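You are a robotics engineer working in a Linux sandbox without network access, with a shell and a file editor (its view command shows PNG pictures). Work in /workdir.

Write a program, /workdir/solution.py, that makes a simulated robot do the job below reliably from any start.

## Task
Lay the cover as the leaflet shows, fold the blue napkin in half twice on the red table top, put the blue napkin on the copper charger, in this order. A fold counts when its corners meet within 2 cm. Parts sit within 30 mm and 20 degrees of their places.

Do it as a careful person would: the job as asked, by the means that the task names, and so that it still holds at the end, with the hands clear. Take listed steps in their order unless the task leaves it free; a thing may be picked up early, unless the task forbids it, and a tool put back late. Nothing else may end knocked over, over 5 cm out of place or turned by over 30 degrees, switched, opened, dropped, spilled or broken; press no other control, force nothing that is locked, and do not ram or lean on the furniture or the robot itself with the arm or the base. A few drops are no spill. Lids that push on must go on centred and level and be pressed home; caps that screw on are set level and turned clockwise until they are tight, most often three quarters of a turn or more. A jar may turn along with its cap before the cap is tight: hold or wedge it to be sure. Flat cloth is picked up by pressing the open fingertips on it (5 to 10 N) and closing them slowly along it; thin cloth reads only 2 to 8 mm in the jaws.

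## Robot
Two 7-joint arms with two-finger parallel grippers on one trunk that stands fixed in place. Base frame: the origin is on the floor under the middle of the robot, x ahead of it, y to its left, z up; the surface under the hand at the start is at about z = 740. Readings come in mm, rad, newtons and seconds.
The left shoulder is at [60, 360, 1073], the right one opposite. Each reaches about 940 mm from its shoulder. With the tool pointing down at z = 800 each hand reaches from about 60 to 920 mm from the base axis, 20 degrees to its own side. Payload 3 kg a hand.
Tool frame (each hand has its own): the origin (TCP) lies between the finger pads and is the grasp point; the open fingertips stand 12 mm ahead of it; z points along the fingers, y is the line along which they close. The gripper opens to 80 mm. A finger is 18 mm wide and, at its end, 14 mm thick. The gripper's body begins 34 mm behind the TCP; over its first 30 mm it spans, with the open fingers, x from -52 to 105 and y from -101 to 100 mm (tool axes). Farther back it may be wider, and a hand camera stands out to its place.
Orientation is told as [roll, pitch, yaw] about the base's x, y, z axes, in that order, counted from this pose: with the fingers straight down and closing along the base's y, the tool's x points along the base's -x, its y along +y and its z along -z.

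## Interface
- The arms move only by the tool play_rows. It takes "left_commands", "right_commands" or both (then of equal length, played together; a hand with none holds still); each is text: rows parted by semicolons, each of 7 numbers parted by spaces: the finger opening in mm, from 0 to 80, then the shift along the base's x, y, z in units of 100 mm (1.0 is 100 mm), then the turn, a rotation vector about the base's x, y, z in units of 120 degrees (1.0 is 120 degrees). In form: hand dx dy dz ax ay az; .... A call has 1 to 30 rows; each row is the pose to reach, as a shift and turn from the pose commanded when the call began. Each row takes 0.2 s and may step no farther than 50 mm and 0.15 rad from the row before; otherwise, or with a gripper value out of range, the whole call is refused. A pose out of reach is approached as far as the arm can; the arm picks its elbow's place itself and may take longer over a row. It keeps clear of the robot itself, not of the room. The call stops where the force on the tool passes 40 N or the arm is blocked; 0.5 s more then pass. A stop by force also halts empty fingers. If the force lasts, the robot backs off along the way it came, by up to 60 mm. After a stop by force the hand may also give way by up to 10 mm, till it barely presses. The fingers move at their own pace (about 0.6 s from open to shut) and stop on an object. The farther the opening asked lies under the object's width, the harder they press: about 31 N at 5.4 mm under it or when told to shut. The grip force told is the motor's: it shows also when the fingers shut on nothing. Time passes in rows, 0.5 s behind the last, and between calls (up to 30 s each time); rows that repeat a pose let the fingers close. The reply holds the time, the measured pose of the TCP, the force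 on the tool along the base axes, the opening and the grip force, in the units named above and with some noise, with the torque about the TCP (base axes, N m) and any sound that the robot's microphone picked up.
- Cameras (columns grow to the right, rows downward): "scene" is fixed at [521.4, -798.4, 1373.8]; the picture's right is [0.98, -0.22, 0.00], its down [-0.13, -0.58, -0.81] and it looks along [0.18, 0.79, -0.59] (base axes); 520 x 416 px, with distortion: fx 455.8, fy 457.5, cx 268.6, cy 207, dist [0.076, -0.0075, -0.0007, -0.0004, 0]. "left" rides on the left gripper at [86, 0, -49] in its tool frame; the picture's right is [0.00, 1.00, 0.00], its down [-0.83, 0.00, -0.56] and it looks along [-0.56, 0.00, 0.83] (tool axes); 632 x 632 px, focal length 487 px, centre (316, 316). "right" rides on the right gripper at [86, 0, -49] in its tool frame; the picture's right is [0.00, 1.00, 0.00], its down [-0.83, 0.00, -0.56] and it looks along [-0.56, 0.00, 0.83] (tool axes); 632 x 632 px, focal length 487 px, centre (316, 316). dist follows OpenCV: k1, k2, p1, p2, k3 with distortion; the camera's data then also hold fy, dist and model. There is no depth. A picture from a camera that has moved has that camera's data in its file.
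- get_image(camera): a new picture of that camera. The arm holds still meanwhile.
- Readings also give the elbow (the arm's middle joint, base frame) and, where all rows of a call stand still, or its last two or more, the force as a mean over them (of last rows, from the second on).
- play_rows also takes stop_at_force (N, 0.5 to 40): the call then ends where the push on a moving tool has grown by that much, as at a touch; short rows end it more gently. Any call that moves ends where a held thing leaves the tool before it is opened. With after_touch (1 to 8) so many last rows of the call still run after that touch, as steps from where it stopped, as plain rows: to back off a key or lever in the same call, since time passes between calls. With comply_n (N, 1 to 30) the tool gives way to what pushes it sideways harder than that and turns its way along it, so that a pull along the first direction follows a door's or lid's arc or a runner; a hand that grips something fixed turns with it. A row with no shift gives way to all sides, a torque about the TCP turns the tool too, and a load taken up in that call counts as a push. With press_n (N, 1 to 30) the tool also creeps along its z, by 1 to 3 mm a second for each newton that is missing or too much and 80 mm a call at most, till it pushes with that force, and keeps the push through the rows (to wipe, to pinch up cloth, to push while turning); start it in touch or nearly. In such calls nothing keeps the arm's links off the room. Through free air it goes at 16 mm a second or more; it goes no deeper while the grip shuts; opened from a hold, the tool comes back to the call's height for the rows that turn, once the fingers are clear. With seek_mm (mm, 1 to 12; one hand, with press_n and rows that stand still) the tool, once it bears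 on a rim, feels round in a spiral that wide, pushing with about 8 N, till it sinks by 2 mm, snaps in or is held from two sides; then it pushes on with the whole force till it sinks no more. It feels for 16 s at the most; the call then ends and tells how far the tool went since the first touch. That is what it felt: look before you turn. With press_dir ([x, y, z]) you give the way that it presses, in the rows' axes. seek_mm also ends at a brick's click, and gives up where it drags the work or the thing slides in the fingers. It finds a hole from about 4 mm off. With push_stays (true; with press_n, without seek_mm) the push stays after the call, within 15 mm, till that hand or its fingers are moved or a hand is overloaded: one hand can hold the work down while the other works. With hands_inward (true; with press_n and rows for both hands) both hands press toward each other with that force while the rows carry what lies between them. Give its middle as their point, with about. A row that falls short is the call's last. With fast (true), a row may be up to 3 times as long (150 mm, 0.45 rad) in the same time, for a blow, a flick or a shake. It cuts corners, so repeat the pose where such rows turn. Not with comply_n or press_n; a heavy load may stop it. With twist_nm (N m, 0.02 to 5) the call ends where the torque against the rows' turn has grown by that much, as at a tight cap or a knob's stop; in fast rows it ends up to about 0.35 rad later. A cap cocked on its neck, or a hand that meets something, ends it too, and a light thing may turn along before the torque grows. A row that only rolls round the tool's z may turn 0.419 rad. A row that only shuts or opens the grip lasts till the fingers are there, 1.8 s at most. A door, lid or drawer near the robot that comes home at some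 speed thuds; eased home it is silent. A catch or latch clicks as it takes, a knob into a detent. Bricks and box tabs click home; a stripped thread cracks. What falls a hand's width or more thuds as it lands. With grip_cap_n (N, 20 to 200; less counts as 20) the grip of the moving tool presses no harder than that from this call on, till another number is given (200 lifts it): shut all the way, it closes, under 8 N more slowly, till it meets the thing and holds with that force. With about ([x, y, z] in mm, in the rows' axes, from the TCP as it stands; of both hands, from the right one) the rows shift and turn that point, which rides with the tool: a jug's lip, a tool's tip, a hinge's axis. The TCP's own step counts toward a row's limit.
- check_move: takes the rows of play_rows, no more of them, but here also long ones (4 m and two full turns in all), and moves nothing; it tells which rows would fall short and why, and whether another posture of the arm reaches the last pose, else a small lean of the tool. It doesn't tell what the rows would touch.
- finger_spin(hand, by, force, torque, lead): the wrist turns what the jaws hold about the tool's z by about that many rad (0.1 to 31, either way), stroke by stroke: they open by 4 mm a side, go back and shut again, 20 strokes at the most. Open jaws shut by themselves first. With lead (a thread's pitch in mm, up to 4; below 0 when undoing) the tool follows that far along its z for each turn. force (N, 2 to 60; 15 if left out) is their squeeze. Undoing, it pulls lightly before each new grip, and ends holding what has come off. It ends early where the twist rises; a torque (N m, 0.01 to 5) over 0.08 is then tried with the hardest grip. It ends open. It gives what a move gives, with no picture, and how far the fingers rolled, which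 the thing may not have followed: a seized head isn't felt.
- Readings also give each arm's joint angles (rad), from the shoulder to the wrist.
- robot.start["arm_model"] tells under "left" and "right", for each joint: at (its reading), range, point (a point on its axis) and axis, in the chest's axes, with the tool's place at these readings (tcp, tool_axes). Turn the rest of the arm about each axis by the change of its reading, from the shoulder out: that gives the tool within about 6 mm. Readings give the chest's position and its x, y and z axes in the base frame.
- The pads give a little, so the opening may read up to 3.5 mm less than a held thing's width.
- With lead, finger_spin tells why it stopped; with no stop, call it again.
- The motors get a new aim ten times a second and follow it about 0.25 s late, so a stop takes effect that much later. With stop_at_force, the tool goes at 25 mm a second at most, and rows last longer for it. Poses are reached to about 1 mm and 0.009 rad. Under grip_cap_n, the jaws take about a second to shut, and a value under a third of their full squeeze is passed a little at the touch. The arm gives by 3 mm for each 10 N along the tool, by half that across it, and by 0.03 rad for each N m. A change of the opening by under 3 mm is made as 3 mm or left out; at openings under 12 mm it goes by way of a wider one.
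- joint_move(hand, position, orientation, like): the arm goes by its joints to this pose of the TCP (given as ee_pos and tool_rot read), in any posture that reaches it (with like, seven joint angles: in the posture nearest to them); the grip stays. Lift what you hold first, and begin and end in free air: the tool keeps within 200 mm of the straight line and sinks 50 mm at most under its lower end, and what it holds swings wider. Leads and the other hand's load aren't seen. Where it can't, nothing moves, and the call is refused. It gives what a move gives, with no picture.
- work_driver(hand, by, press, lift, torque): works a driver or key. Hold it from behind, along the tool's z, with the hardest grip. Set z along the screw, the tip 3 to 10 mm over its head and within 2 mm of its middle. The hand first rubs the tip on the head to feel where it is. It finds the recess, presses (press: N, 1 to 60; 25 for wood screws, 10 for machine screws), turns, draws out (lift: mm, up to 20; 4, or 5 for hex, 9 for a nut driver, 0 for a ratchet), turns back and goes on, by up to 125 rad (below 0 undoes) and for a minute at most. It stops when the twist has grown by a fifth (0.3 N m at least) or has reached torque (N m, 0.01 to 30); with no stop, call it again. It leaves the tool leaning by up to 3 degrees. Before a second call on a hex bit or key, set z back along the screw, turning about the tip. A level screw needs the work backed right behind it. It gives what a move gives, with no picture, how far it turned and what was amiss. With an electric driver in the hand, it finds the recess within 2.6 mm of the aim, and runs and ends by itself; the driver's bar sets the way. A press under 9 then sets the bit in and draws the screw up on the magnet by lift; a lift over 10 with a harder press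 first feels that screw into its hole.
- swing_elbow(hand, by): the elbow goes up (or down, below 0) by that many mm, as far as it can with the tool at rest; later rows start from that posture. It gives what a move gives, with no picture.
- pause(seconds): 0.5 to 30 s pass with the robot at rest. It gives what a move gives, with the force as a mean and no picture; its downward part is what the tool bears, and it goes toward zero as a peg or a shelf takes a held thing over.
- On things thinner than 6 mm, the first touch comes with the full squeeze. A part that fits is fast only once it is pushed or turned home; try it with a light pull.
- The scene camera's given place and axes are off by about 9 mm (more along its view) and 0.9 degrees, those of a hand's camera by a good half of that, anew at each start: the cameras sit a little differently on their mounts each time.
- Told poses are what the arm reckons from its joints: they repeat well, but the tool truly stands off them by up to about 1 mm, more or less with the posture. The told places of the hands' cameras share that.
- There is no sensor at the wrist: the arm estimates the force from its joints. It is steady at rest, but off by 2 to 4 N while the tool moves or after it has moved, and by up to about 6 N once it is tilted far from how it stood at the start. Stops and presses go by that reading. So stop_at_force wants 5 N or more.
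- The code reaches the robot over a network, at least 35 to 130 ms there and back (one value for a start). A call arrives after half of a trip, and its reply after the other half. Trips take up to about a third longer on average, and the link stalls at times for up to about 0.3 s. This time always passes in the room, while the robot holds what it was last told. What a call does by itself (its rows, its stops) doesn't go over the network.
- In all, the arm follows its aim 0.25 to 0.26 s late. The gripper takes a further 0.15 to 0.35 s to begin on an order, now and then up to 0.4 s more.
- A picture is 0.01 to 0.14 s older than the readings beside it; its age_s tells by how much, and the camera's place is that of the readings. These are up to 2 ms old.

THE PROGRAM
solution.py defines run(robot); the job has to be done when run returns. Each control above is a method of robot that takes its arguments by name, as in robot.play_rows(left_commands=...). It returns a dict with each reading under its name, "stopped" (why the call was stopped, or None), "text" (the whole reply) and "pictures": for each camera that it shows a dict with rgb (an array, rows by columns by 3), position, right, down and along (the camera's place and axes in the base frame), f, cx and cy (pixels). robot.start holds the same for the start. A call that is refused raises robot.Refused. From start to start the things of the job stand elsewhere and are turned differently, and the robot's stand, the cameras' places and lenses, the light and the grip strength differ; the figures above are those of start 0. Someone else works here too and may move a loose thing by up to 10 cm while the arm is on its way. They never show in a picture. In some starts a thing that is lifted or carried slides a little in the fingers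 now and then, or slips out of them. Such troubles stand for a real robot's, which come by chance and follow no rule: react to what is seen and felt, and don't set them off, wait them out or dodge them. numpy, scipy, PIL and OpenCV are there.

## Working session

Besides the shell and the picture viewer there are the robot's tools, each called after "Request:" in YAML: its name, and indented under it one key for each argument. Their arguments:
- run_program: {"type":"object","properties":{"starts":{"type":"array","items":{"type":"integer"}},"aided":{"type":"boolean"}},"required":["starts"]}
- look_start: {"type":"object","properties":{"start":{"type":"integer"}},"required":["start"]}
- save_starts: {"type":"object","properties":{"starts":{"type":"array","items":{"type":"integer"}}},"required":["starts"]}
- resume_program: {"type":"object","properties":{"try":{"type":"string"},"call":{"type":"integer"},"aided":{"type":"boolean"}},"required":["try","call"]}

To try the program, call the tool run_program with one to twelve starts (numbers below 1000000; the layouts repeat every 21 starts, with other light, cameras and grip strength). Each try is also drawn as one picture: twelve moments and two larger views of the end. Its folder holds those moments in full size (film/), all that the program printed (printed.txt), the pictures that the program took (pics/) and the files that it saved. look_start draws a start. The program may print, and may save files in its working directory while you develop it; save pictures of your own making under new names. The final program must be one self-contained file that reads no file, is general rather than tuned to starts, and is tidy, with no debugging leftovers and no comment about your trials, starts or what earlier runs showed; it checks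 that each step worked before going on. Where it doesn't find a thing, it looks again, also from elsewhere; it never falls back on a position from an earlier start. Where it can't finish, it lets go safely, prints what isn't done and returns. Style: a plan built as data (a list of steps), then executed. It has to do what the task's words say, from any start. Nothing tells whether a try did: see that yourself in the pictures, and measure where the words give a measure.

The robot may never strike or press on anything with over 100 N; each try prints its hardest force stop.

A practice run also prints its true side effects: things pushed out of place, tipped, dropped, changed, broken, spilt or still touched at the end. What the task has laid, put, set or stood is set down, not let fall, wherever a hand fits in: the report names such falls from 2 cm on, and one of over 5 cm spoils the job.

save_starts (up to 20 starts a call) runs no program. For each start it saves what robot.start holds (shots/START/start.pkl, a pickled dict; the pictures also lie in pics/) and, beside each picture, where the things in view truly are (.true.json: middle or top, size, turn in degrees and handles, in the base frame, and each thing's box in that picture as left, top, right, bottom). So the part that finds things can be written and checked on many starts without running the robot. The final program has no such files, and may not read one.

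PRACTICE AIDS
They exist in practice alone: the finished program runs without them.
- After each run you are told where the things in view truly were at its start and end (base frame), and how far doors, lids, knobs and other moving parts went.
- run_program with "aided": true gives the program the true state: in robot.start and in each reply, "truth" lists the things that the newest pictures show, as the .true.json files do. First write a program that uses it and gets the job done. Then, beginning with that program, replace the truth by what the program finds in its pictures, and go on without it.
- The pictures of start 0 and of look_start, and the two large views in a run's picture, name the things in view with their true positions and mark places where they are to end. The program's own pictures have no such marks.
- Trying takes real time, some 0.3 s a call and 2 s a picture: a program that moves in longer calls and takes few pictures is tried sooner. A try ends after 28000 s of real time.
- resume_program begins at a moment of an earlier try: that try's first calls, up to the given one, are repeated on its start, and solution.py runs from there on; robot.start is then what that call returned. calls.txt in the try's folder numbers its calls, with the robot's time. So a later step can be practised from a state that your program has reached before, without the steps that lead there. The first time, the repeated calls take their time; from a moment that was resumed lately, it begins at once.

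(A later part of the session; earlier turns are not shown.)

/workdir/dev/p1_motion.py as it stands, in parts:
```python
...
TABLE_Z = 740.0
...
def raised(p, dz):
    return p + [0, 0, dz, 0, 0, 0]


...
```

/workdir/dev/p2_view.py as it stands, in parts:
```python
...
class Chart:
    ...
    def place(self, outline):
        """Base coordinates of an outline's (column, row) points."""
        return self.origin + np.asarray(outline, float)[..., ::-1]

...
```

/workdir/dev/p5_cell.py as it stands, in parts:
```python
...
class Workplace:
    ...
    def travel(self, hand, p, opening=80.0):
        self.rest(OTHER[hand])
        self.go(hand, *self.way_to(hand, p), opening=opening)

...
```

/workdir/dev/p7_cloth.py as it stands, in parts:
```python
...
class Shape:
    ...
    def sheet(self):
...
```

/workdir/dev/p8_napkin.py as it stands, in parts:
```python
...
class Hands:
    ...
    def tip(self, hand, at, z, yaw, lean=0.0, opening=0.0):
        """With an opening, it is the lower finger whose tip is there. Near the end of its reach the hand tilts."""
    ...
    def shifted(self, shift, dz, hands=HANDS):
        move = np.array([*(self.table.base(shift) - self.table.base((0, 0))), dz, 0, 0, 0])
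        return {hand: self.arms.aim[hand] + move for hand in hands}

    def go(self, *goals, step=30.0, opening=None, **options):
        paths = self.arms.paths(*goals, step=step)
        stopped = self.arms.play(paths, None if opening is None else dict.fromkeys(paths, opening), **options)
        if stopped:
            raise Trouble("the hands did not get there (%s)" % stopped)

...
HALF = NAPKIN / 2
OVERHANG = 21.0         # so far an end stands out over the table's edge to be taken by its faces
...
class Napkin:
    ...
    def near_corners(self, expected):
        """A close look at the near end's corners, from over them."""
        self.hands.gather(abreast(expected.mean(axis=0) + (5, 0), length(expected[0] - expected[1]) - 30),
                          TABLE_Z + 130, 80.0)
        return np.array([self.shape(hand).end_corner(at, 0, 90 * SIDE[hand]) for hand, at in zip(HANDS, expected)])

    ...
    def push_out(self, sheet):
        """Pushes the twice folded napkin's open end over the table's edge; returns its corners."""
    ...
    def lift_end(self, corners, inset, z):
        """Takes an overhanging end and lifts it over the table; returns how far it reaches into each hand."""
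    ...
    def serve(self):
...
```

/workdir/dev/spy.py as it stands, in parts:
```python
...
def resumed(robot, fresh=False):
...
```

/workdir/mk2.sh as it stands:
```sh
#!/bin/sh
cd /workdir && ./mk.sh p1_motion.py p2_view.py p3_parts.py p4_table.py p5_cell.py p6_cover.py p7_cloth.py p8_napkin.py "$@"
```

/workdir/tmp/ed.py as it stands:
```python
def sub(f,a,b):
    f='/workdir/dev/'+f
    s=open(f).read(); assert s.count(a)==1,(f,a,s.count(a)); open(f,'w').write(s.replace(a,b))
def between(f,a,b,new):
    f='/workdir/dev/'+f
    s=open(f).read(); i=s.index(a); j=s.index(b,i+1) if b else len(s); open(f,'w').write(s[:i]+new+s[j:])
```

```bash
cd /workdir; cat dev/p2_view.py dev/p3_parts.py
```

```text
# ---------------------------------------------------------------- pictures

CHARGER_RADIUS, CHARGER_RIM_Z, CHARGER_WELL_Z = 150.0, 754.5, 745.0
NO_MOUNT_ERROR = np.zeros(6)


class View:
    """A hand camera's picture, with the correction found for that camera's mount."""

    def __init__(self, picture, mount=NO_MOUNT_ERROR):
        self.told_at = np.array(picture["position"], float)
        told = np.array([picture["right"], picture["down"], picture["along"]], float).T
        self.told_axes = Rotation.from_matrix(told).as_matrix()
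        self.f, self.centre = picture["f"], np.array([picture["cx"], picture["cy"]]) - 0.5
        self.rgb = cv2.GaussianBlur(picture["rgb"].astype(np.float32), (0, 0), 0.8)
        red, green, blue = np.moveaxis(self.rgb + 4.0, 2, 0)
        self.green = np.log(green / red)        # the table is far below 0, white is 0
        self.blue = np.log(blue / green)        # gold is below 0, blue things above
        self.light = self.rgb.mean(axis=2)
        self.shape = self.light.shape
        self.remount(mount)

    def remount(self, mount):
        self.at = self.told_at + self.told_axes @ mount[:3]
        self.axes = self.told_axes @ Rotation.from_rotvec(mount[3:], degrees=True).as_matrix()
        return self

    def project(self, points):
        local = (np.asarray(points, float) - self.at) @ self.axes
        return self.centre + self.f * local[..., :2] / np.maximum(local[..., 2:], 1.0)

    def rays(self, pixels):
        flat = (np.asarray(pixels, float) - self.centre) / self.f
        return np.concatenate([flat, np.ones_like(flat[..., :1])], axis=-1) @ self.axes.T

    def ground(self, pixels, z):
        """Where these pixels' rays meet the level plane at that height."""
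        rays = self.rays(pixels)
        return self.at[:2] + rays[..., :2] * (z - self.at[2]) / np.minimum(rays[..., 2:], -0.02)

    def clear(self, pixels, margin=4):
        """Whether pixels lie in the picture and off the two corners that the open fingers fill."""
        height, width = self.shape
        u, v = pixels[..., 0], pixels[..., 1]
        inside = (u >= margin) & (u < width - margin) & (v >= margin) & (v < height - margin)
        return inside & ((v < 0.70 * height) | (np.abs(u - width / 2) < 0.23 * width))

    def sample(self, image, pixels):
        return ndimage.map_coordinates(image, [pixels[..., 1], pixels[..., 0]], order=1, mode="nearest")

    def off_table(self):
        return (self.green > -0.26) | (self.blue < -0.14) | (self.blue > 0.12)

    def copper(self):
        return (self.blue < -0.17) & (self.green > -0.55) & (self.green < 0.0)


def with_z(xy, z):
    xy = np.asarray(xy, float)
    return np.concatenate([xy, np.full_like(xy[..., :1], z)], axis=-1)


def circle(centre, radius, count=24):
    angles = np.linspace(0, 2 * math.pi, count, endpoint=False)
    return np.asarray(centre)[:2] + radius * np.stack([np.cos(angles), np.sin(angles)], axis=1)


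def blobs(mask, least):
    """Outlines of a mask's connected parts of at least that many pixels, the largest first."""
    outlines, _ = cv2.findContours(mask.astype(np.uint8), cv2.RETR_EXTERNAL, cv2.CHAIN_APPROX_NONE)
    outlines = [o[:, 0] for o in outlines if cv2.contourArea(o) >= least]
    return sorted(outlines, key=cv2.contourArea, reverse=True)


def morph(mask, operation, size):
    kernel = cv2.getStructuringElement(cv2.MORPH_ELLIPSE, (size, size))
    return cv2.morphologyEx(mask.astype(np.uint8), operation, kernel) > 0


def find_charger(view):
    """The charger's middle and pixels on its rim, or None."""
    for outline in blobs(morph(view.copper(), cv2.MORPH_OPEN, 5), 8000)[:2]:
        points = view.ground(outline[view.clear(outline)], CHARGER_RIM_Z)
        if len(points) < 200:
            continue
        inside = view.ground(outline.mean(axis=0), CHARGER_RIM_Z)
        fit = optimize.least_squares(lambda c: np.linalg.norm(points - c, axis=1) - CHARGER_RADIUS,
                                     inside, loss="cauchy", f_scale=4.0)
        rim = rim_pixels(view, fit.x)
        if len(rim) >= 50 and np.median(np.abs(fit.fun)) < 6.0:
            return fit.x, rim
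    return None


def rim_pixels(view, centre):
    """Sub-pixel points where the copper gives way to the table, sought along radii."""
    radii = np.arange(CHARGER_RADIUS - 14, CHARGER_RADIUS + 18, 0.25)
    spokes = view.project(with_z(np.stack([circle(centre, r, 180) for r in radii], axis=1), CHARGER_RIM_Z))
    spokes = spokes[view.clear(spokes).all(axis=1)]
    found = []
    for spoke, green, covered in zip(spokes, view.sample(view.rgb[..., 1], spokes),
                                     view.sample(view.off_table().astype(float), spokes)):
        if covered[:8].min() < 0.5 or covered[-24:].max() > 0.5:
            continue
        last = np.flatnonzero(covered > 0.5)[-1]
        near = np.arange(max(last - 12, 1), last + 12)
        found.append(spoke[near[np.argmax(green[near - 1] - green[near + 1])]])
    return np.array(found).reshape(-1, 2)


def fit_mount(sightings, centre):
    """The mount error that makes several views of the rim agree; also the rim's middle and misfit."""
    prior = np.array([5.0, 5.0, 5.0, 0.5, 0.5, 0.5])

    def misfit(x):
        errors = [np.linalg.norm(view.remount(x[:6]).ground(rim, CHARGER_RIM_Z) - x[6:], axis=1) - CHARGER_RADIUS
                  for view, rim in sightings]
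        return np.concatenate(errors + [2.0 * x[:6] / prior])

    fit = optimize.least_squares(misfit, np.concatenate([NO_MOUNT_ERROR, centre]), loss="soft_l1", f_scale=1.0)
    return fit.x[:6], fit.x[6:], float(np.median(np.abs(fit.fun[:-6])))


class Chart:
    """A view redrawn from straight above on a level plane, a pixel to the mm: rows x, columns y."""

    def __init__(self, view, z, low=None, high=None):
        if low is None:
            height, width = view.shape
            seen = view.ground([[0, 0], [width, 0], [0, height], [width, height]], z)
            low = np.maximum(seen.min(axis=0), (330, -800))
            high = np.minimum(seen.max(axis=0), (1060, 800))
        self.view, self.z, self.origin = view, z, np.floor(low)
        size = np.maximum(np.ceil(high) - self.origin, 80).astype(int)
        self.points = self.origin + np.moveaxis(np.indices(size), 0, 2)
        self.pixels = view.project(with_z(self.points, z)).astype(np.float32)
        steep = np.linalg.norm(self.points - view.at[:2], axis=2) < 1.9 * (view.at[2] - z)
        self.seen = view.clear(self.pixels) & steep

    def draw(self, image):
        return cv2.remap(image.astype(np.float32), self.pixels, None, cv2.INTER_LINEAR,
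                         borderMode=cv2.BORDER_REPLICATE)

    def mask(self, mask):
        return (self.draw(mask) > 0.5) & self.seen

    def place(self, outline):
        """Base coordinates of an outline's (column, row) points."""
        return self.origin + np.asarray(outline, float)[..., ::-1]

    def value(self, image, xy):
        where = np.moveaxis(np.asarray(xy, float) - self.origin, -1, 0)
        return ndimage.map_coordinates(image.astype(np.float32), where, order=1, mode="constant")


# ---------------------------------------------------------------- the parts of the cover

Spot = namedtuple("Spot", "xy yaw")
Part = namedtuple("Part", "height width grip_z symmetry outline")
# A mark is a colour that a part shows (weight above 0) or lacks (below 0) at points of its own frame.
Mark = namedtuple("Mark", "colour points weight")
Pattern = namedtuple("Pattern", "z marks least")

HANDLE = [(-90, 3), (-83, 6.5), (-68, 7), (-40, 5.5), (0, 3.5), (14, 3.2)]
FORK_PROFILE = np.array(HANDLE + [(23, 5), (35, 10.5), (48, 11), (90, 10)])
SPOON_PROFILE = np.array(HANDLE + [(31, 3.5), (36, 11), (46, 17), (60, 19.5), (74, 17), (84, 11), (89, 3)])
GLASS_TOP, GLASS_FOOT = (22.0, 808.0), (17.0, 740.0)       # radius, height


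def both_sides(profile):
    return np.vstack([profile, profile[::-1] * [1, -1]])


def square(half):
    return half * np.array([[1.0, 1], [-1, 1], [-1, -1], [1, -1]])


PARTS = {
    "fork": Part(14, 7, 753.5, 360, both_sides(FORK_PROFILE)),
    "spoon": Part(15, 9, 753.5, 360, both_sides(SPOON_PROFILE)),
    "glass": Part(68, 42, 786.0, 0, circle((0, 0), 23, 16)),
    "favour box": Part(42, 45, 764.0, 90, square(23)),
    "tea light": Part(30, 48, 758.0, 0, circle((0, 0), 24, 16)),
}


def patterns():
    grid = np.moveaxis(np.mgrid[-30:31:2, -30:31:2], 0, 2).reshape(-1, 2).astype(float)
    radius, lid, arms = np.hypot(*grid.T), np.abs(grid).max(axis=1) <= 20, np.abs(grid).min(axis=1)
    return {
        "glass": Pattern(804.0, [Mark("cobalt", grid[radius <= 17], 1.0)], 0.7),
        "favour box": Pattern(780.0, [Mark("bluish", grid[lid & (arms <= 2) & (radius > 9)], 0.6),
                                      Mark("pale", grid[lid & (arms >= 6)], 0.4)], 0.78),
        "tea light": Pattern(769.5, [Mark("white", grid[radius <= 20], 1.0),
                                     Mark("white", grid[(radius >= 24) & (radius <= 28)], -1.0)], 0.78),
    }


PATTERNS = patterns()


def colour(view, name):
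    """How surely each pixel shows that colour, from 0 to 1."""
    def above(values, level, softness=0.04):
        return np.clip(0.5 + (values - level) / (2 * softness), 0, 1)

    green, blue = view.green, view.blue
    bright = above(view.light, 1.15 * np.median(view.light[~view.off_table()]), 8.0)
    return {
        "gold": lambda: above(green, -0.24) * above(-blue, 0.0, 0.02) * bright,
        "pale": lambda: above(green, -0.32) * above(-blue, -0.02) * bright,
        "white": lambda: above(green, -0.11) * above(blue, -0.125, 0.02) * above(-blue, -0.05) * bright,
        "bluish": lambda: above(green, -0.12) * above(blue, 0.05),
        "cobalt": lambda: above(green, -0.1) * above(blue, 0.28),
    }[name]()


def placed(points, spot):
    """Points of a part's own frame, where they lie on the table."""
    return spot.xy + np.asarray(points) @ np.array([heading(spot.yaw), heading(spot.yaw + 90)])


def match_pattern(view, name):
    """The spot where the view shows most of a part's pattern, and how much of it."""
    pattern, symmetry = PATTERNS[name], PARTS[name].symmetry
    chart = Chart(view, pattern.z)
    layers = {m.colour: chart.draw(colour(view, m.colour)) * chart.seen for m in pattern.marks}
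    coarse = {c: cv2.GaussianBlur(layer, (0, 0), 1.2)[::2, ::2] for c, layer in layers.items()}
    reach = int(max(np.linalg.norm(m.points, axis=1).max() for m in pattern.marks) / 2) + 2
    best = (-math.inf, None)
    for yaw in np.arange(0, max(symmetry, 1), 10):
        kernels = {c: np.zeros((2 * reach + 1,) * 2, np.float32) for c in layers}
        for mark in pattern.marks:
            cells = np.rint(placed(mark.points / 2, Spot(reach, yaw))).astype(int)
            np.add.at(kernels[mark.colour], tuple(cells.T), mark.weight / len(cells))
        score = sum(cv2.filter2D(coarse[c], -1, kernels[c], borderType=cv2.BORDER_CONSTANT) for c in layers)
        cell = np.unravel_index(score.argmax(), score.shape)
        if score[cell] > best[0]:
            best = (score[cell], np.array([*(chart.origin + 2 * np.array(cell)), yaw]))

    def share(x, images):
        return sum(m.weight * chart.value(images[m.colour], placed(m.points, Spot(x[:2], x[2]))).mean()
                   for m in pattern.marks)

    smooth = {c: cv2.GaussianBlur(layer, (0, 0), 1.5) for c, layer in layers.items()}
    simplex = best[1] + np.vstack([np.zeros(3), 2.0 * np.eye(3)])
    x = optimize.minimize(lambda x: -share(x, smooth), best[1], method="Nelder-Mead",
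                          options={"initial_simplex": simplex, "xatol": 0.1, "fatol": 1e-3}).x
    return Spot(x[:2], wrap(x[2], symmetry) if symmetry else 0.0), share(x, layers)


def fit_glass(view, near):
    """The middle of an upright glass whose outline fits the blue patch near that point, or None."""
    chart = Chart(view, GLASS_TOP[1], near - 110, near + 110)
    body = morph(chart.mask((view.green > -0.27) & (view.blue > -0.07)), cv2.MORPH_OPEN, 5)
    outlines = [o for o in blobs(body, 800) if cv2.pointPolygonTest(o, (110, 110), False) > 0]
    if not outlines:
        return None
    points = chart.place(outlines[0])
    radii, heights = np.linspace(GLASS_TOP, GLASS_FOOT, 15).T
    shrink = (view.at[2] - GLASS_TOP[1]) / (view.at[2] - heights)

    def outside(centre):
        middles = view.at[:2] + (centre - view.at[:2]) * shrink[:, None]
        return (np.linalg.norm(points[:, None] - middles, axis=2) - radii * shrink).min(axis=1)

    away = heading(bearing(near - view.at[:2]))
    fits = [optimize.least_squares(outside, near + d * away, loss="cauchy", f_scale=1.5) for d in (0, 15, 30)]
    fit = min(fits, key=lambda f: f.cost)
    return Spot(fit.x, 0.0) if (np.abs(fit.fun) < 3).sum() > 80 else None


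def find_cutlery(view, name):
    """The fork or the spoon: a slim golden patch, told apart by its widths from end to end."""
    chart = Chart(view, TABLE_Z + 7)
    gold = morph(chart.draw(colour(view, "gold")) > 0.5, cv2.MORPH_CLOSE, 5)
    bulky = morph(morph(gold, cv2.MORPH_OPEN, 45), cv2.MORPH_DILATE, 5)
    profile = FORK_PROFILE if name == "fork" else SPOON_PROFILE
    for outline in blobs(gold & ~bulky & chart.seen, 1200):
        points = chart.place(outline)
        if not (chart.value(chart.seen, np.vstack([points + d for d in square(3)])) > 0.5).all():
            continue
        axis = np.linalg.svd(points - points.mean(axis=0), full_matrices=False)[2][0]
        along, across = points @ axis, points @ [-axis[1], axis[0]]
        if not 168 < np.ptp(along) < 194:
            continue
        slices = np.minimum((along - along.min()) / np.ptp(along) * 18, 17).astype(int)
        widths = np.array([np.ptp(across[slices == k]) for k in range(18)])
        middles = np.array([across[slices == k].min() for k in range(18)]) + widths / 2
        stations = np.linspace(-85, 85, 18)
        lean, offset = np.polyfit(stations, middles, 1)
        expected = 2 * np.interp(stations, *profile.T) + 1.5
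        errors = [math.sqrt(np.mean((widths - expected[::way])[1:-1] ** 2)) for way in (1, -1)]
        if min(errors) > 4.0 or np.abs(middles - lean * stations - offset).max() > 9:
            continue
        xy = axis * (along.min() + along.max()) / 2 + np.array([-axis[1], axis[0]]) * offset
        return Spot(xy, wrap(bearing(axis) + math.degrees(lean) + 180 * int(np.argmin(errors))))
    return None


def find_part(view, name):
    """Where the view shows a part, whole and the right way up, or None."""
    if name not in PATTERNS:
        return find_cutlery(view, name)
    spot, share = match_pattern(view, name)
    if share < PATTERNS[name].least:
        return None
    if name == "glass":
        spot = fit_glass(view, spot.xy)
    if spot is None:
        return None
    outline = with_z(placed(PARTS[name].outline, spot), PATTERNS[name].z)
    return spot if view.clear(view.project(outline)).all() else None


def still_there(view, name, spot):
    """Whether a close view, which may show only some of a part, shows it at that spot."""
    if name in PATTERNS:
        points, z = circle((0, 0), 13, 12), PATTERNS[name].z
    else:
        points, z = np.linspace((-80, 0), (80, 0), 33), TABLE_Z + 7
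    sideways = np.linspace(-5, 5, 5)[:, None, None] * [0, 1]
    pixels = view.project(with_z(placed(points + sideways, spot), z))
    seen = view.clear(pixels).all(axis=0)
    covered = view.sample(view.off_table().astype(float), pixels).max(axis=0) > 0.5
    return seen.sum() < len(points) / 4 or covered[seen].mean() > 0.85


def cloth_mask(view):
    return (view.green > -0.06) & (view.green + view.blue > 0.08) & (view.blue > 0.0) & (view.blue < 0.33)
```

```bash
cd /workdir; cat dev/p4_table.py
```

```text
# ---------------------------------------------------------------- room on the table

MAP_LOW, MAP_HIGH, CELL = np.array([250.0, -900.0]), np.array([1300.0, 900.0]), 2.5
LEAFLET_HEIGHT, LEAFLET_LEAN = 275.0, 25.0
Grasp = namedtuple("Grasp", "cost pose opening")
Transfer = namedtuple("Transfer", "cost hand pick place goal")
Pull = namedtuple("Pull", "cost hand start end")
PULL_OPENING = 50.0


def dense(outline):
    return np.vstack([np.linspace(a, b, 1 + int(length(b - a) / 8), endpoint=False)
                      for a, b in zip(outline, np.roll(outline, -1, axis=0))])


@functools.lru_cache(maxsize=None)
def gripper_points(opening):
    """Points on the undersides of the fingers and of the hand, in the tool's frame."""
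    def slab(xs, ys, z):
        return [(x, y, z) for x in xs for y in ys]

    fingers = []
    for z, thick in ((TIP, 14), (-4, 16), (-20, 23)):
        for side in (-1, 1):
            fingers += slab((-9, 0, 9), side * (opening / 2 + np.linspace(0, thick, 3)), z)
    body = slab(np.linspace(-32, 32, 5), np.linspace(-101, 101, 13), -34)
    body += slab((-52,), np.linspace(-40, 40, 5), -38)
    body += slab(np.linspace(45, 105, 5), (-20, 0, 20), -34) + slab((105,), (-20, 0, 20), -70)
    body += slab((-52, 35), np.linspace(-101, 101, 7), -100)
    for z in (-160, -260):
        body += [(x, y, z) for x, y in circle((0, 0), 60, 12)]
    return np.array(fingers, float), np.array(body, float)


def cells_of(xy):
    cells = np.rint((np.asarray(xy)[..., :2] - MAP_LOW) / CELL).astype(int)
    return np.clip(cells, 0, ((MAP_HIGH - MAP_LOW) / CELL).astype(int) - 1)


def grown(mask, margin):
    return morph(mask, cv2.MORPH_DILATE, 2 * round(margin / CELL) + 1)


class Table:
    """What the pictures have shown of the table: bare top, leaflet, napkin, charger and parts."""

    def __init__(self):
        size = ((MAP_HIGH - MAP_LOW) / CELL).astype(int)
        self.points = MAP_LOW + CELL * np.moveaxis(np.indices(size), 0, 2)
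        self.seen, self.bare, self.cloth = (np.zeros(size, bool) for _ in range(3))
        self.charger = None
        self.spots = {}
        self.ahead = 0.0
        self.edge = None

    def note(self, view):
        pixels = view.project(with_z(self.points, TABLE_Z)).astype(np.float32)
        near = np.linalg.norm(self.points - view.at[:2], axis=2) < 1.6 * (view.at[2] - TABLE_Z)
        seen = view.clear(pixels) & near

        def drawn(mask):
            return cv2.remap(mask.astype(np.uint8), pixels, None, cv2.INTER_NEAREST) > 0

        bare = morph(drawn(~view.off_table()) & seen, cv2.MORPH_OPEN, 3)
        self.cloth |= morph(drawn(cloth_mask(view)) & seen & ~self.bare, cv2.MORPH_OPEN, 9)
        self.cloth &= ~bare
        self.bare |= bare
        self.seen |= seen

    def find_edge(self, views):
        """The near edge of the top, from cameras that stand over the top and so see none of its side."""
        points = [np.zeros((0, 2))]
        for view in views:
            chart = Chart(view, TABLE_Z)
            bare = morph(chart.mask(~view.off_table()), cv2.MORPH_OPEN, 7)
            first, columns = bare.argmax(axis=0), np.arange(bare.shape[1])
            points.append(chart.points[first, columns][(first >= 8) & chart.seen[first - 8, columns]])
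        ahead, left = (np.vstack(points) - self.charger - (0.5, 0.0)).T
        if (ahead < 0).sum() < 200:
            return False
        fit = optimize.least_squares(lambda e: ahead - e[0] - e[1] * left, [np.median(ahead[ahead < 0]), 0.0],
                                     loss="cauchy", f_scale=1.5)
        self.edge, self.ahead = fit.x[0], -math.degrees(math.atan(fit.x[1]))
        return (np.abs(fit.fun) < 3).sum() > 200

    def from_charger(self, ahead, left):
        return placed([ahead, left], Spot(self.charger, self.ahead))

    def base(self, points):
        """Base coordinates of points given as mm in from the near edge and mm left of the charger's middle."""
        return placed(np.asarray(points) + (self.edge, 0.0), Spot(self.charger, self.ahead))

    def local(self, xy):
        return placed(np.asarray(xy) - self.charger, Spot(0.0, -self.ahead)) - (self.edge, 0.0)

    def on_top(self, xy, inset):
        """Whether points lie that far inside the part of the top that was seen."""
        top = np.zeros(self.bare.shape, np.uint8)
        cv2.fillConvexPoly(top, cv2.convexHull(cv2.findNonZero(morph(self.bare, cv2.MORPH_OPEN, 9).view(np.uint8))), 1)
        return CELL * ndimage.distance_transform_edt(top)[tuple(np.moveaxis(cells_of(xy), -1, 0))] >= inset

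    def footprint(self, outline):
        mask = np.zeros(self.bare.shape, np.uint8)
        cv2.fillPoly(mask, [cells_of(outline)[:, ::-1].astype(np.int32)], 1)
        return mask > 0

    def fixtures(self, margin, cloth_height):
        """Heights above the top of the leaflet, the charger and the napkin."""
        behind = self.points[..., 0] > self.charger[0] + CHARGER_RADIUS + 40
        unknown = ~self.bare & behind
        for name, spot in self.spots.items():
            unknown &= ~grown(self.footprint(placed(PARTS[name].outline, spot)), 5)
        leaflet = grown(morph(unknown, cv2.MORPH_OPEN, 25), margin + 2)
        depth = CELL * np.cumsum(leaflet, axis=0)
        heights = np.minimum(depth / math.tan(math.radians(LEAFLET_LEAN)), LEAFLET_HEIGHT)
        radius = np.linalg.norm(self.points - self.charger, axis=2)
        charger = np.interp(radius, [100 - margin, 112 - margin, 135 - margin, CHARGER_RADIUS + margin],
                            [5, 10, 15, 15], right=0)
        return np.maximum.reduce([heights, charger, cloth_height * grown(self.cloth, margin)])

    def with_parts(self, heights, spots, margin):
        for name, spot in spots.items():
            heights = np.maximum(heights, PARTS[name].height * grown(
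                self.footprint(placed(PARTS[name].outline, spot)), margin))
        return heights

    def heights(self, margin, without=(), cloth_height=60.0):
        others = {n: s for n, s in self.spots.items() if n not in without}
        return self.with_parts(self.fixtures(margin, cloth_height), others, margin)


def headroom(heights, points):
    """How far the lowest of these points stays above what stands under it."""
    return float((points[:, 2] - TABLE_Z - heights[tuple(cells_of(points).T)]).min())


def carried(points, p):
    return p[:3] + points @ tool_axes(p).T


def hand_fits(heights, p, opening):
    fingers, body = gripper_points(opening)
    return headroom(heights, carried(fingers, p)) > -1.0 and headroom(heights, carried(body, p)) > 2.5


def hand_points(opening):
    return np.vstack(gripper_points(opening))


def path_headroom(heights, points, poses):
    """The least headroom of points of the tool along a path through these poses."""
    steps = [np.linspace(a, b, 2 + int(max(length((b - a)[:3]) / 12, np.abs(b - a)[3:].max() / 5)))
             for a, b in zip(poses, poses[1:])]
    return min(headroom(heights, carried(points, p)) for p in np.vstack(steps))


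class Planner:
    """Chooses how a part gets from where it is to its place."""

    MARGINS = ((12.0, 0.0), (7.0, 12.0), (3.0, 40.0))       # mm kept from other things, and its cost
    PITCHES = (0, -10, 10, -15, -20, 20, -25, -30, 30, 38, 45)

    def __init__(self, table):
        self.table = table
        self.fixtures = [table.fixtures(margin, cloth_height=35.0) for margin, _ in self.MARGINS]

    def maps(self, spots, name):
        others = {n: s for n, s in spots.items() if n != name}
        return [self.table.with_parts(fixed, others, margin) for fixed, (margin, _) in zip(self.fixtures, self.MARGINS)]

    def holds(self, name, picking):
        """Ways to hold a part: (how it sits in the fingers, turn of the hand on it, roll, cost)."""
        symmetry = PARTS[name].symmetry
        for pitch in self.PITCHES:
            if symmetry == 0:
                yield from (((pitch, 0, 0), turn, 0, abs(pitch)) for turn in range(0, 360, 15))
                continue
            skews = (0, -15, 15, -28, 28) if picking else (0,)
            rolls = (0, -7, 7, -13, 13, -18, 18)[:1 if not picking else 3 if symmetry == 360 else 7]
            for along in (0, -18, 12) if symmetry == 360 else (0,):
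                for turn in range(0, 360, 180 if symmetry == 360 else 90):
                    seat = (pitch, along, turn % symmetry)
                    cost = abs(pitch) + abs(along)
                    yield from ((seat, turn + skew, roll, cost + 2.5 * abs(roll) + 2 * abs(skew))
                                for skew in skews for roll in rolls)

    def grasps(self, name, spot, hand, maps, picking):
        """The cheapest feasible grasp for each way the part can sit in the fingers."""
        part, best = PARTS[name], {}
        if length(spot.xy - shoulder(hand)[:2]) > 910:
            return best
        rooms = [i for i, heights in enumerate(maps)
                 if picking or headroom(heights, with_z(placed(dense(part.outline), spot), TABLE_Z)) >= 0]
        for seat, turn, roll, cost in sorted(self.holds(name, picking), key=lambda hold: hold[3]) if rooms else ():
            if seat in best and best[seat].cost < cost:
                continue
            p = unwound(hand, pose(placed([seat[1], 0], spot), part.grip_z, spot.yaw + turn, seat[0], roll))
            if not reachable(hand, raised(p, 3.0)):
                continue
            cost += 0.6 * max(0.0, stretch(hand, p) - 685) + 0.06 * abs(wrist_twist(hand, p) - 20)
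            skew = abs(wrap(turn, 90)) if part.symmetry else 0
            span = part.width + (45 if part.symmetry == 90 else 18) * math.sin(math.radians(skew))
            for room in rooms:
                for slack, dear in ((26, 0), (14, 8)) if picking and not roll else ((14, 0),):
                    opening = min(80.0, span + slack)
                    q = raised(p, max(0.0, TABLE_Z + 1.2 - carried(gripper_points(opening)[0], p)[:, 2].min()))
                    total = cost + dear + self.MARGINS[room][1]
                    if (seat not in best or total < best[seat].cost) and hand_fits(maps[room], q, opening):
                        best[seat] = Grasp(total, q, opening)
        return best

    def picks(self, name, spots):
        maps = self.maps(spots, name)
        return {hand: self.grasps(name, spots[name], hand, maps, True) for hand in HANDS}

    def direct(self, name, picks, goal, maps):
        """The cheapest single pick and place, or None."""
        options = []
        for hand in HANDS:
            places = self.grasps(name, goal, hand, maps, False) if picks[hand] else {}
            options += [Transfer(picks[hand][s].cost + places[s].cost + 40, hand, picks[hand][s], places[s], goal)
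                        for s in places if s in picks[hand]]
        return min(options, key=lambda t: t.cost, default=None)

    def free_spots(self, name, maps, start, goal):
        """Roomy spots on the top, those least out of the way first."""
        grid = self.table.points[::8, ::8].reshape(-1, 2)
        grid = grid[self.table.on_top(grid, 55) & (grid[:, 0] < 880)]
        yaws = {0: (0,), 90: (start.yaw, goal.yaw), 360: goal.yaw + np.arange(-90, 61, 30)}
        spots = [Spot(xy, yaw) for xy in grid for yaw in yaws[PARTS[name].symmetry]
                 if length(xy - start.xy) > 40 and length(xy - goal.xy) > 60]
        outline = dense(PARTS[name].outline)
        spots = [s for s in spots if headroom(maps[0], with_z(placed(outline, s), TABLE_Z)) >= 0]
        inside = self.table.on_top(np.array([placed(outline, s) for s in spots]), 30).all(axis=1)
        return sorted((s for s, ok in zip(spots, inside) if ok),
                      key=lambda s: length(s.xy - start.xy) + length(s.xy - goal.xy) + abs(s.xy[0] - 650))

    def by_way_of(self, name, spots, picks, goal, candidates, enough):
        """Pairs of transfers through the first few candidate spots that serve, the cheapest first."""
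        maps, pairs = self.maps(spots, name), []
        for spot in candidates[:80]:
            first = self.direct(name, picks, spot, maps)
            second = first and self.direct(name, self.picks(name, {**spots, name: spot}), goal, maps)
            if second:
                pairs.append([first, second])
            if len(pairs) == enough:
                break
        return sorted(pairs, key=total_cost)

    def route(self, name, goal, spots):
        """One transfer, or two by way of a spot that both grasps can serve; None if there is no way."""
        maps, picks = self.maps(spots, name), self.picks(name, spots)
        givers = [hand for hand in HANDS if picks[hand]]
        takers = [hand for hand in HANDS if self.grasps(name, goal, hand, maps, False)]
        if not givers or not takers:
            return self.pull(name, spots, maps) if takers and PARTS[name].symmetry == 360 else None
        single = self.direct(name, picks, goal, maps)
        options = [[single]] if single else []
        if single is None or single.cost > 120:
            between = [s for s in self.free_spots(name, maps, spots[name], goal)
                       if all(min(length(s.xy - shoulder(h)[:2]) for h in hands) < 785 for hands in (givers, takers))]
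            options += self.by_way_of(name, spots, picks, goal, between, 6)
        return min(options, key=total_cost, default=None)

    def pull(self, name, spots, maps):
        """Cutlery beyond the reach of a level grasp is drawn nearer with two fingertips."""
        spot, outline = spots[name], dense(PARTS[name].outline)
        hand = min(HANDS, key=lambda h: length(spot.xy - shoulder(h)[:2]))
        inward = max((spot.yaw + 90, spot.yaw - 90), key=lambda a: heading(a) @ (shoulder(hand)[:2] - spot.xy))
        for distance, pitch, skew in itertools.product((85, 70, 55, 40, 25), (20, 30, 38, 45), (0, -12, 12)):
            line = [Spot(spot.xy + d * heading(inward), spot.yaw) for d in np.linspace(0, distance, 6)]
            start, end = (unwound(hand, pose(spot.xy + d * heading(inward), TABLE_Z, inward + skew, pitch))
                          for d in (-30, distance - 8))
            lift = TABLE_Z + 1.5 - carried(gripper_points(PULL_OPENING)[0], start)[:, 2].min()
            start, end = raised(start, lift), raised(end, lift)
            if (all(reachable(hand, p) and hand_fits(maps[1], p, PULL_OPENING) for p in np.linspace(start, end, 6))
                    and all(headroom(maps[2], with_z(placed(outline, s), TABLE_Z)) >= 0 for s in line[1:])
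                    and any(self.picks(name, {**spots, name: line[-1]}).values())):
                return [Pull(200.0, hand, start, end)]
        return None

    def next_move(self, name, goals, later):
        """(part, transfer) that brings this part nearer its place. Parts that come later go aside
        first where they are in its way, or where it would shut them in."""
        spots = self.table.spots
        later = [n for n in later if n in spots]
        legs = self.route(name, goals[name], spots)
        if legs:
            for other in later:
                if not any(self.picks(other, {**spots, name: goals[name]}).values()):
                    transfer = self.set_aside(other, goals)
                    if transfer:
                        return other, transfer
            return name, legs[0]
        for away in [(n,) for n in later] + list(itertools.combinations(later, 2)):
            if self.route(name, goals[name], {n: s for n, s in spots.items() if n not in away}):
                for other in away:
                    transfer = self.set_aside(other, goals)
                    if transfer:
                        return other, transfer
        raise Trouble("no way to bring the %s to its place" % name)

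    def set_aside(self, name, goals):
        """A transfer to a spot clear of the other parts and of their places, or None."""
        spots = self.table.spots
        maps, picks = self.maps(spots, name), self.picks(name, spots)
        givers = [hand for hand in HANDS if picks[hand]]
        gap = 135 if PARTS[name].height > 45 else 60
        wanted = np.vstack([placed(dense(PARTS[n].outline), s)
                            for n, s in [*goals.items(), *spots.items()] if n != name])
        clear = [s for s in (self.free_spots(name, maps, spots[name], goals[name]) if givers else ())
                 if np.linalg.norm(wanted - s.xy, axis=1).min() > gap
                 and min(length(s.xy - shoulder(hand)[:2]) for hand in givers) < 790]
        transfers = (self.direct(name, picks, spot, maps) for spot in clear[:80])
        return min(itertools.islice(filter(None, transfers), 6), key=lambda t: t.cost, default=None)


def total_cost(transfers):
    return sum(transfer.cost for transfer in transfers)
```

```bash
cd /workdir; cat dev/p5_cell.py dev/p6_cover.py; cat runs/058_start13/calls.txt | tail -60 | cut -c1-150; cat runs/058_start13/printed.txt
```

```text
# ---------------------------------------------------------------- looking and getting about

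TRAVEL_Z = 880.0
REST = {hand: pose((430, 430 * SIDE[hand]), 1050) for hand in HANDS}
# Views of the charger: distance, yaw against the arm's direction, offset of the point looked at.
RIM_VIEWS = ((380, 35, 0), (470, 0, 0), (200, 0, 130), (380, -30, 0), (340, -70, 0), (220, -60, 130))
# Views along the table's edge: the hand, and how far left of the charger it stands.
EDGE_VIEWS = (("right", -130), ("left", 560))
# Points to look at, ahead of and left of the charger.
OVERVIEW = ((110, 500), (110, 260), (130, 20), (130, -220))
SEARCH = [(ahead, left) for ahead in (220, 60, -100) for left in range(-360, 760, 180)]


class Workplace:
    """The arms, their cameras and what they have shown of the table."""

    def __init__(self, robot):
        self.arms, self.table = Arms(robot), Table()
        self.mounts = {hand: NO_MOUNT_ERROR for hand in HANDS}

    def view(self, hand):
        return View(self.arms.picture(hand), self.mounts[hand])

    def go(self, hand, *poses, **options):
        stopped = self.arms.move(hand, *poses, **options)
        if stopped:
            raise Trouble("the %s hand did not get there (%s)" % (hand, stopped))

    def way_to(self, hand, p):
        """Poses that take the empty hand to p over everything on the table."""
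        here, p = self.arms.aim[hand], unwound(hand, p)
        ends = [at_height(q, max(q[2], TRAVEL_Z)) for q in (here, p)]
        if self.table.edge is not None:
            heights, points = self.table.heights(8.0), hand_points(80.0)
            if path_headroom(heights, points, drawn_in(hand, ends)) < 10:
                inside = [q - [max(0.0, q[0] - self.table.charger[0] - 30), 0, -40, 0, 0, 0] for q in ends]
                ends = [ends[0], *inside, ends[1]]
        return drawn_in(hand, [here, *ends, p])[1:] or [p]

    def travel(self, hand, p, opening=80.0):
        self.rest(OTHER[hand])
        self.go(hand, *self.way_to(hand, p), opening=opening)

    def rest(self, *hands):
        for hand in hands:
            if not self.arms.arrived(hand, REST[hand], 10.0):
                self.go(hand, *self.way_to(hand, REST[hand]))

    def vantage(self, hand, target, distance, yaw, pitches):
        """A safe pose within reach from which the hand's camera looks at the target, or None."""
        heights = None if self.table.edge is None else self.table.heights(15.0)
        for pitch in pitches:
            p = unwound(hand, viewpoint(target, distance, yaw, pitch))
            room = math.inf if heights is None else headroom(heights, carried(hand_points(80.0), p))
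            if stretch(hand, p) < ARM_REACH - 8 and reachable(hand, p) and room > 20 and p[2] > TABLE_Z + 90:
                return p
        return None

    def look_at(self, xy, distance, hand=None, swing=0.0, pitches=(15, 0, -12, -22)):
        """A view of that point of the table, by the nearer hand unless one is named."""
        for h in [hand] if hand else sorted(HANDS, key=lambda h: length(xy - shoulder(h)[:2])):
            yaw = swing + 0.6 * bearing(xy - shoulder(h)[:2])
            p = self.vantage(h, with_z(xy, TABLE_Z), distance, yaw, pitches)
            if p is not None:
                self.travel(h, p)
                return self.view(h)
        return None

    def take_stock(self, view):
        """Enters all that a view shows; returns the names of the parts found in it."""
        self.table.note(view)
        found = set()
        for name in PARTS:
            spot = find_part(view, name)
            if spot is not None:
                self.table.spots[name] = spot
                found.add(name)
            elif name in self.table.spots and not still_there(view, name, self.table.spots[name]):
                del self.table.spots[name]
        return found

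    def find_charger(self):
        searches = [lambda h=h: self.view(h) for h in HANDS[::-1]]
        searches += [lambda y=y: self.look_at(np.array([650.0, y]), 480) for y in (-150, 150, -400, 400)]
        for search in searches:
            view = search()
            found = view and find_charger(view)
            if found:
                return found[0]
        raise Trouble("the charger is not to be seen")

    def calibrate(self, hand, centre):
        """Finds how this hand's camera sits on its mount; returns the charger's middle and the views."""
        outward, views = bearing(centre - shoulder(hand)[:2]), []
        for distance, swing, offset in RIM_VIEWS:
            yaw = outward + SIDE[hand] * swing
            p = self.vantage(hand, with_z(centre - offset * heading(yaw), CHARGER_RIM_Z), distance, yaw,
                             (15, 0, -12, -22) if distance > 400 else (0, -12, -22))
            if p is not None:
                self.travel(hand, p)
                views.append(self.view(hand))
                found = None if offset else find_charger(views[-1])
                centre = found[0] if found else centre
        for _ in range(2):
            sightings = [(view, rim_pixels(view, centre)) for view in views]
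            sightings = [(view, rim) for view, rim in sightings if len(rim) >= 25]
            if len(sightings) < 3:
                raise Trouble("too few views of the charger's rim")
            mount, centre, misfit = fit_mount(sightings, centre)
            views = [view.remount(mount) for view in views]
        if misfit > 1.5:
            raise Trouble("the views of the charger's rim disagree")
        self.mounts[hand] = mount
        return centre, views

    def find_edge(self):
        views = []
        for hand, left in EDGE_VIEWS:
            self.travel(hand, pose(self.table.charger + (-130, left), 980, -90 * SIDE[hand]))
            views.append(self.view(hand))
            self.table.note(views[-1])
        if not self.table.find_edge(views):
            raise Trouble("the table's edge is not to be seen")

    def survey(self):
        centre, centres = self.find_charger(), []
        for hand in HANDS[::-1]:
            centre, views = self.calibrate(hand, centre)
            centres.append(centre)
            for view in views:
                self.table.note(view)
        self.table.charger = np.mean(centres, axis=0)
        for point in OVERVIEW:
            view = self.look_at(self.table.from_charger(*point), 480)
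            if view:
                self.take_stock(view)
        self.find_edge()
        for name in PARTS:
            if name not in self.table.spots:
                self.search(name, self.hint())

    def search(self, name, near):
        """Looks the table over for a part, beginning near that point."""
        points = sorted((self.table.from_charger(*point) for point in SEARCH), key=lambda xy: length(xy - near))
        for xy in [near] + points:
            view = self.look_at(xy, 380)
            if view and name in self.take_stock(view):
                return
        raise Trouble("the %s is not to be seen" % name)

    def hint(self):
        """The middle of a small patch of the top that is neither bare nor accounted for."""
        table = self.table
        odd = table.seen & ~table.bare & (table.heights(10.0) <= 0) & table.on_top(table.points, 20)
        labels, count = ndimage.label(morph(odd, cv2.MORPH_OPEN, 5))
        if count == 0:
            return table.charger
        return table.points[labels == np.argmax(np.bincount(labels.ravel())[1:]) + 1].mean(axis=0)


# ---------------------------------------------------------------- laying the cover

# The leaflet's steps in their order: each part's place ahead of and left of the charger's middle.
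COVER = {"fork": (-20, 184), "spoon": (-20, -189), "glass": (149, -140),
         "favour box": (159, 129), "tea light": (194, 0)}
PLACE_WITHIN, TURN_WITHIN = 11.0, 7.0
HOVER = 65.0


class Cover:
    """Brings the loose parts to their places round the charger."""

    def __init__(self, place):
        self.place, self.arms, self.table = place, place.arms, place.table

    def goals(self):
        return {name: Spot(self.table.from_charger(*at), self.table.ahead) for name, at in COVER.items()}

    def in_place(self, name, slack=1.0):
        spot, goal, symmetry = self.table.spots[name], self.goals()[name], PARTS[name].symmetry
        turn = abs(wrap(spot.yaw - goal.yaw, symmetry)) if symmetry else 0.0
        return length(spot.xy - goal.xy) <= slack * PLACE_WITHIN and turn <= slack * TURN_WITHIN

    def inspect(self, name, hand=None, near=None):
        """Looks closely at a part, and for it if it is not where it was."""
        near = self.table.spots[name].xy if near is None and name in self.table.spots else near
        if near is None:
            near = self.place.hint()
        for distance, swing in ((310, 0), (350, 50), (350, -50)):
            view = self.place.look_at(near, distance, hand, swing, pitches=(10, 0, 20, -12, -22))
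            if view and name in self.place.take_stock(view):
                if length(self.table.spots[name].xy - near) < 40:
                    return
                near = self.table.spots[name].xy
        self.place.search(name, near)

    def lay(self, name):
        later = list(COVER)[list(COVER).index(name) + 1:]
        for missing in [n for n in COVER if n not in self.table.spots and (n == name or n in later)]:
            self.inspect(missing)
        looked, moves = None, 0
        for _ in range(30):
            if name not in self.table.spots:
                self.inspect(name)
            if self.in_place(name, slack=1.0 if moves < 5 else 2.0):
                return
            mover, transfer = Planner(self.table).next_move(name, self.goals(), later)
            near = self.table.spots[mover].xy
            if looked == (mover, transfer.hand):
                moves += 1
                near = (self.pull if isinstance(transfer, Pull) else self.transfer)(mover, transfer)
            self.inspect(mover, transfer.hand, near)
            looked = mover, transfer.hand
        raise Trouble("the %s does not stay in its place" % name)

    def pull(self, name, pull):
        """Draws cutlery nearer; returns where it is to be looked for afterwards."""
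        hand, start = pull.hand, self.table.spots[name]
        self.place.travel(hand, raised(pull.start, HOVER), PULL_OPENING)
        if not still_there(self.place.view(hand), name, start):
            return start.xy
        self.arms.move(hand, pull.start, step=5.0, stop_at_force=7.0)
        if self.arms.measured(hand)[2] < pull.start[2] + 3.0:
            self.arms.move(hand, at_height(pull.end, self.arms.aim[hand][2]), step=5.0, stop_at_force=20.0)
        self.arms.move(hand, raised(self.arms.aim[hand], HOVER), step=25.0)
        return self.arms.aim[hand][:2]

    def transfer(self, name, transfer):
        """One pick and place; returns where the part is to be looked for afterwards."""
        hand, start = transfer.hand, self.table.spots[name]
        way = self.carrying_way(name, transfer)
        self.place.travel(hand, raised(transfer.pick.pose, HOVER), transfer.pick.opening)
        if not still_there(self.place.view(hand), name, start):
            return start.xy
        try:
            self.pick(hand, name, transfer.pick.pose)
            self.place.go(hand, way[0], step=20.0)
            self.check_hold(hand, name)
            self.place.go(hand, *way[1:])
            self.check_hold(hand, name)
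            self.set_down(hand, transfer.place.pose)
            self.table.spots[name] = transfer.goal
        except Trouble as trouble:
            print("moving the %s: %s" % (name, trouble))
            if self.holds(hand, name):
                self.set_down(hand, at_height(self.arms.aim[hand], transfer.place.pose[2]))
        self.arms.grip(hand, min(80.0, max(transfer.place.opening, self.arms.width(hand))))
        here = self.arms.aim[hand]
        self.arms.move(hand, at_height(here, max(here[2], PARTS[name].grip_z + HOVER)), step=25.0)
        return here[:2]

    def holds(self, hand, name):
        return self.arms.opening[hand] == 0 and self.arms.width(hand) > 0.4 * PARTS[name].width

    def check_hold(self, hand, name):
        if not self.holds(hand, name):
            raise Trouble("it is not in the fingers")

    def pick(self, hand, name, p):
        self.arms.move(hand, p, step=5.0, stop_at_force=7.0)
        if self.arms.measured(hand)[2] > p[2] + 3.0:
            raise Trouble("the fingers met something on the way down")
        self.arms.grip(hand, 0.0)
        self.check_hold(hand, name)

    def set_down(self, hand, p):
        """Lowers the held part till the table takes it."""
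        for force in (6.0, 9.0):
            self.arms.move(hand, raised(p, -2.0), step=5.0, stop_at_force=force)
            if self.arms.measured(hand)[2] < p[2] + 3.0:
                return

    def carrying_way(self, name, transfer):
        """The lowest path on which the hand and its load clear everything."""
        hand, pick, place = transfer.hand, transfer.pick.pose, transfer.place.pose
        foot = with_z(placed(dense(PARTS[name].outline), self.table.spots[name]), TABLE_Z)
        load = (foot - pick[:3]) @ tool_axes(pick)
        points = np.vstack([hand_points(PARTS[name].width), load])
        heights = self.table.heights(8.0, without=(name,), cloth_height=55.0)
        for lift in (28, 42, 56, 70, 85, 110, 150):
            ends = raised(pick, lift), raised(place, lift)
            middle = (ends[0] + ends[1]) / 2
            for back in (0, 40, -40, 90):
                way = drawn_in(hand, [ends[0], middle - [back, 0, 0, 0, 0, 0], ends[1]])
                if self.table.on_top(middle[:2] - [back, 0], 50) and path_headroom(heights, points, way) > 10:
                    return way
        return drawn_in(hand, [raised(pick, 120), raised(place, 120)])
221 378.2 s play_rows
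222 379.4 s play_rows
223 380.5 s play_rows
224 380.6 s get_image
225 387.1 s play_rows
226 387.9 s play_rows
227 391.5 s play_rows
228 391.6 s get_image
229 391.7 s get_image
230 398.3 s play_rows
231 398.4 s get_image
232 399.7 s play_rows
233 402.3 s play_rows
234 405.9 s play_rows
235 412.4 s play_rows
236 413.2 s play_rows
237 413.2 s get_image
238 413.3 s get_image
239 414.1 s play_rows
240 414.2 s get_image
241 414.3 s get_image
242 419.2 s play_rows
243 421.6 s play_rows
244 421.7 s get_image
245 421.7 s get_image
246 421.8 s get_image
247 423.9 s play_rows
248 428.8 s play_rows
249 431.8 s play_rows
250 437.3 s play_rows
251 438.5 s play_rows
252 439.6 s play_rows
253 440.8 s play_rows
254 441.9 s play_rows
255 443.1 s play_rows
256 444.3 s play_rows
257 444.4 s get_image
258 445.7 s play_rows
259 449.4 s play_rows
260 449.5 s get_image
261 449.6 s get_image
262 456.0 s play_rows
263 456.1 s get_image
264 457.4 s play_rows
265 460.0 s play_rows
266 464.2 s play_rows
267 468.6 s play_rows
268 468.6 s get_image
269 468.7 s get_image
270 469.5 s play_rows
271 469.6 s get_image
272 469.7 s get_image
273 472.3 s play_rows
274 473.6 s play_rows
275 477.4 s play_rows
276 478.9 s play_rows
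277 482.0 s play_rows
278 483.9 s play_rows
279 483.9 s get_image
280 484.0 s get_image
  look 339 [[24, 581], [11, 254], [333, 237], [331, 570]] size 315 330 turn -2 miss 6 fill 0.95
    T 339  [[23, 583, 3], [330, 560, 1], [336, 239, 2], [11, 258, 5]] open 0.89 top 26 sides [325, 307, 321, 325] max 465
    end [-21, 575] expected [-19, 581]
    end [-17, 253] expected [-19, 254]
  scoop [[-21, 575], [-17, 253]]
    T 353 before [[-21, 580, -1], [315, 573, 1], [313, 244, 1], [-17, 256, -3]] open 0.98 top 7 sides [324, 336, 329, 330] max 473
   widths [1.8, 1.6] {'left': 0.0, 'right': 0.0}
  taut 278 [[80, 553], [80, 275]]
    T 380  [[92, 579, 358], [80, 572, 22], [88, 243, 27], [93, 258, 357]] open 0.06 top 359 sides [321, 336, 329, 330] max 471
    end [304, 256] expected [312, 260]
    end [-22, 261] expected [-21, 260]
  let go [[280, 280], [2, 281]] [1.6, 1.6]
    T 398 held [[311, 271, 33], [304, 258, 1], [-20, 260, -12], [-20, 270, 31]] open 0.5 top 34 sides [331, 35, 324, 44] max 334
  look 413 [[-17, 421], [-16, 259], [310, 260], [310, 423]] size 327 163 turn 0 miss 10 fill 0.98
    T 413  [[311, 260, 1], [304, 257, 1], [-18, 259, -15], [-16, 260, -11]] open 0.49 top 9 sides [327, 7, 322, 4] max 329
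  look 414 [[-17, 421], [-16, 259], [310, 260], [310, 423]] size 327 163 turn 0 miss 10 fill 0.98
    T 414  [[311, 260, 1], [304, 257, 1], [-18, 259, -15], [-16, 260, -11]] open 0.49 top 9 sides [327, 7, 322, 4] max 329
    end [-23, 417] expected [-17, 421]
    end [-21, 262] expected [-16, 259]
  scoop [[-23, 417], [-21, 262]]
    T 422 before [[311, 260, 1], [304, 257, 1], [-18, 259, -15], [-16, 260, -11]] open 0.49 top 9 sides [327, 7, 322, 4] max 329
   widths [2.1, 8.7] {'left': 0.0, 'right': 0.0}
  taut 121 [[80, 400], [80, 279]]
    T 444  [[89, 263, 30], [78, 266, 31], [80, 263, 362], [80, 265, 363]] open 0.06 top 365 sides [333, 11, 331, 2] max 333
    end [41, 426] expected [30, 423]
    end [33, 267] expected [30, 256]
  let go [[65, 407], [58, 286]] [1.8, 8.7]
    T 456 held [[42, 265, 1], [40, 268, 2], [48, 272, 36], [48, 273, 39]] open 0.25 top 42 sides [39, 3, 35, 3] max 39
  look 469 [[42, 431], [41, 265], [207, 264], [206, 434]] size 165 168 turn 0 miss 4 fill 0.98
    T 469  [[42, 265, 1], [40, 268, 2], [39, 266, 13], [39, 274, 13]] open 0.25 top 17 sides [15, 3, 11, 8] max 15
  look 470 [[42, 431], [40, 265], [206, 264], [206, 434]] size 165 168 turn 0 miss 4 fill 0.98
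    T 470  [[42, 265, 1], [40, 268, 2], [39, 266, 13], [39, 274, 13]] open 0.25 top 17 sides [15, 3, 11, 8] max 15
    end [-11, 426] expected [-21, 431]
    end [-11, 264] expected [-21, 265]
Traceback (most recent call last):
  File "solution.py", line 1672, in run
    n.first_fold(); n.second_fold(); n.serve()
                                     ~~~~~~~^^
  File "solution.py", line 1602, in serve
    held = self.lift_end(self.push_out(self.expect(HALF, HALF)), 17.0, 935)
  File "solution.py", line 1553, in lift_end
    raise Undone("the napkin's end does not stand out over the table's edge")
<run_path>.Undone: the napkin's end does not stand out over the table's edge
```

View /workdir/start0/pics/000_scene.png

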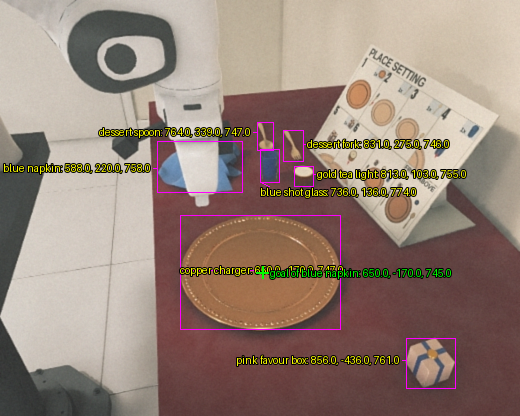

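```bash
cd /workdir; cat > tmp/x.py <<'EOF'
exec(open('tmp/ed.py').read())
between('p8_napkin.py','    def push_out(self, sheet):','    def lift_end(','''    def push_out(self, sheet):
        """Pushes the twice folded napkin's open end over the table's edge; returns its corners."""
        hands, corners = self.hands, sheet.corners[:2]
        behind, side = sheet.corners[2:].mean(axis=0)
        stop = sheet.depth - OVERHANG
        for _ in range(3):
            p = hands.tip("left", (behind + 22, side), TABLE_Z + 1.5, 0)
            self.place.travel("left", raised(p, 50), 80.0)
            hands.go({"left": p}, step=15.0)
            hands.go({"left": hands.tip("left", (stop, side), TABLE_Z + 1.5, 0)}, step=5.0)
            hands.go(hands.shifted((12, 0), 0, ["left"]), hands.shifted((12, 0), 90, ["left"]))
            corners = self.near_corners(corners * (0, 1) - (OVERHANG, 0))
            short = corners[:, 0].max() + OVERHANG
            if short < 7:
                break
            behind, stop = stop + 5, max(stop - short, HALF - 36)
        return corners

''')
EOF
python3 tmp/x.py; cat > dev/e13.py <<'EOF'


def run(robot):
    w, n = resumed(robot); n.hands.empty = dict(left=0.0, right=0.0)
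    n.middle = np.array([125.0, 350.0])
    n.serve()
EOF
./mk2.sh spy.py e13.py
```

```text
1681 ../solution.py
```

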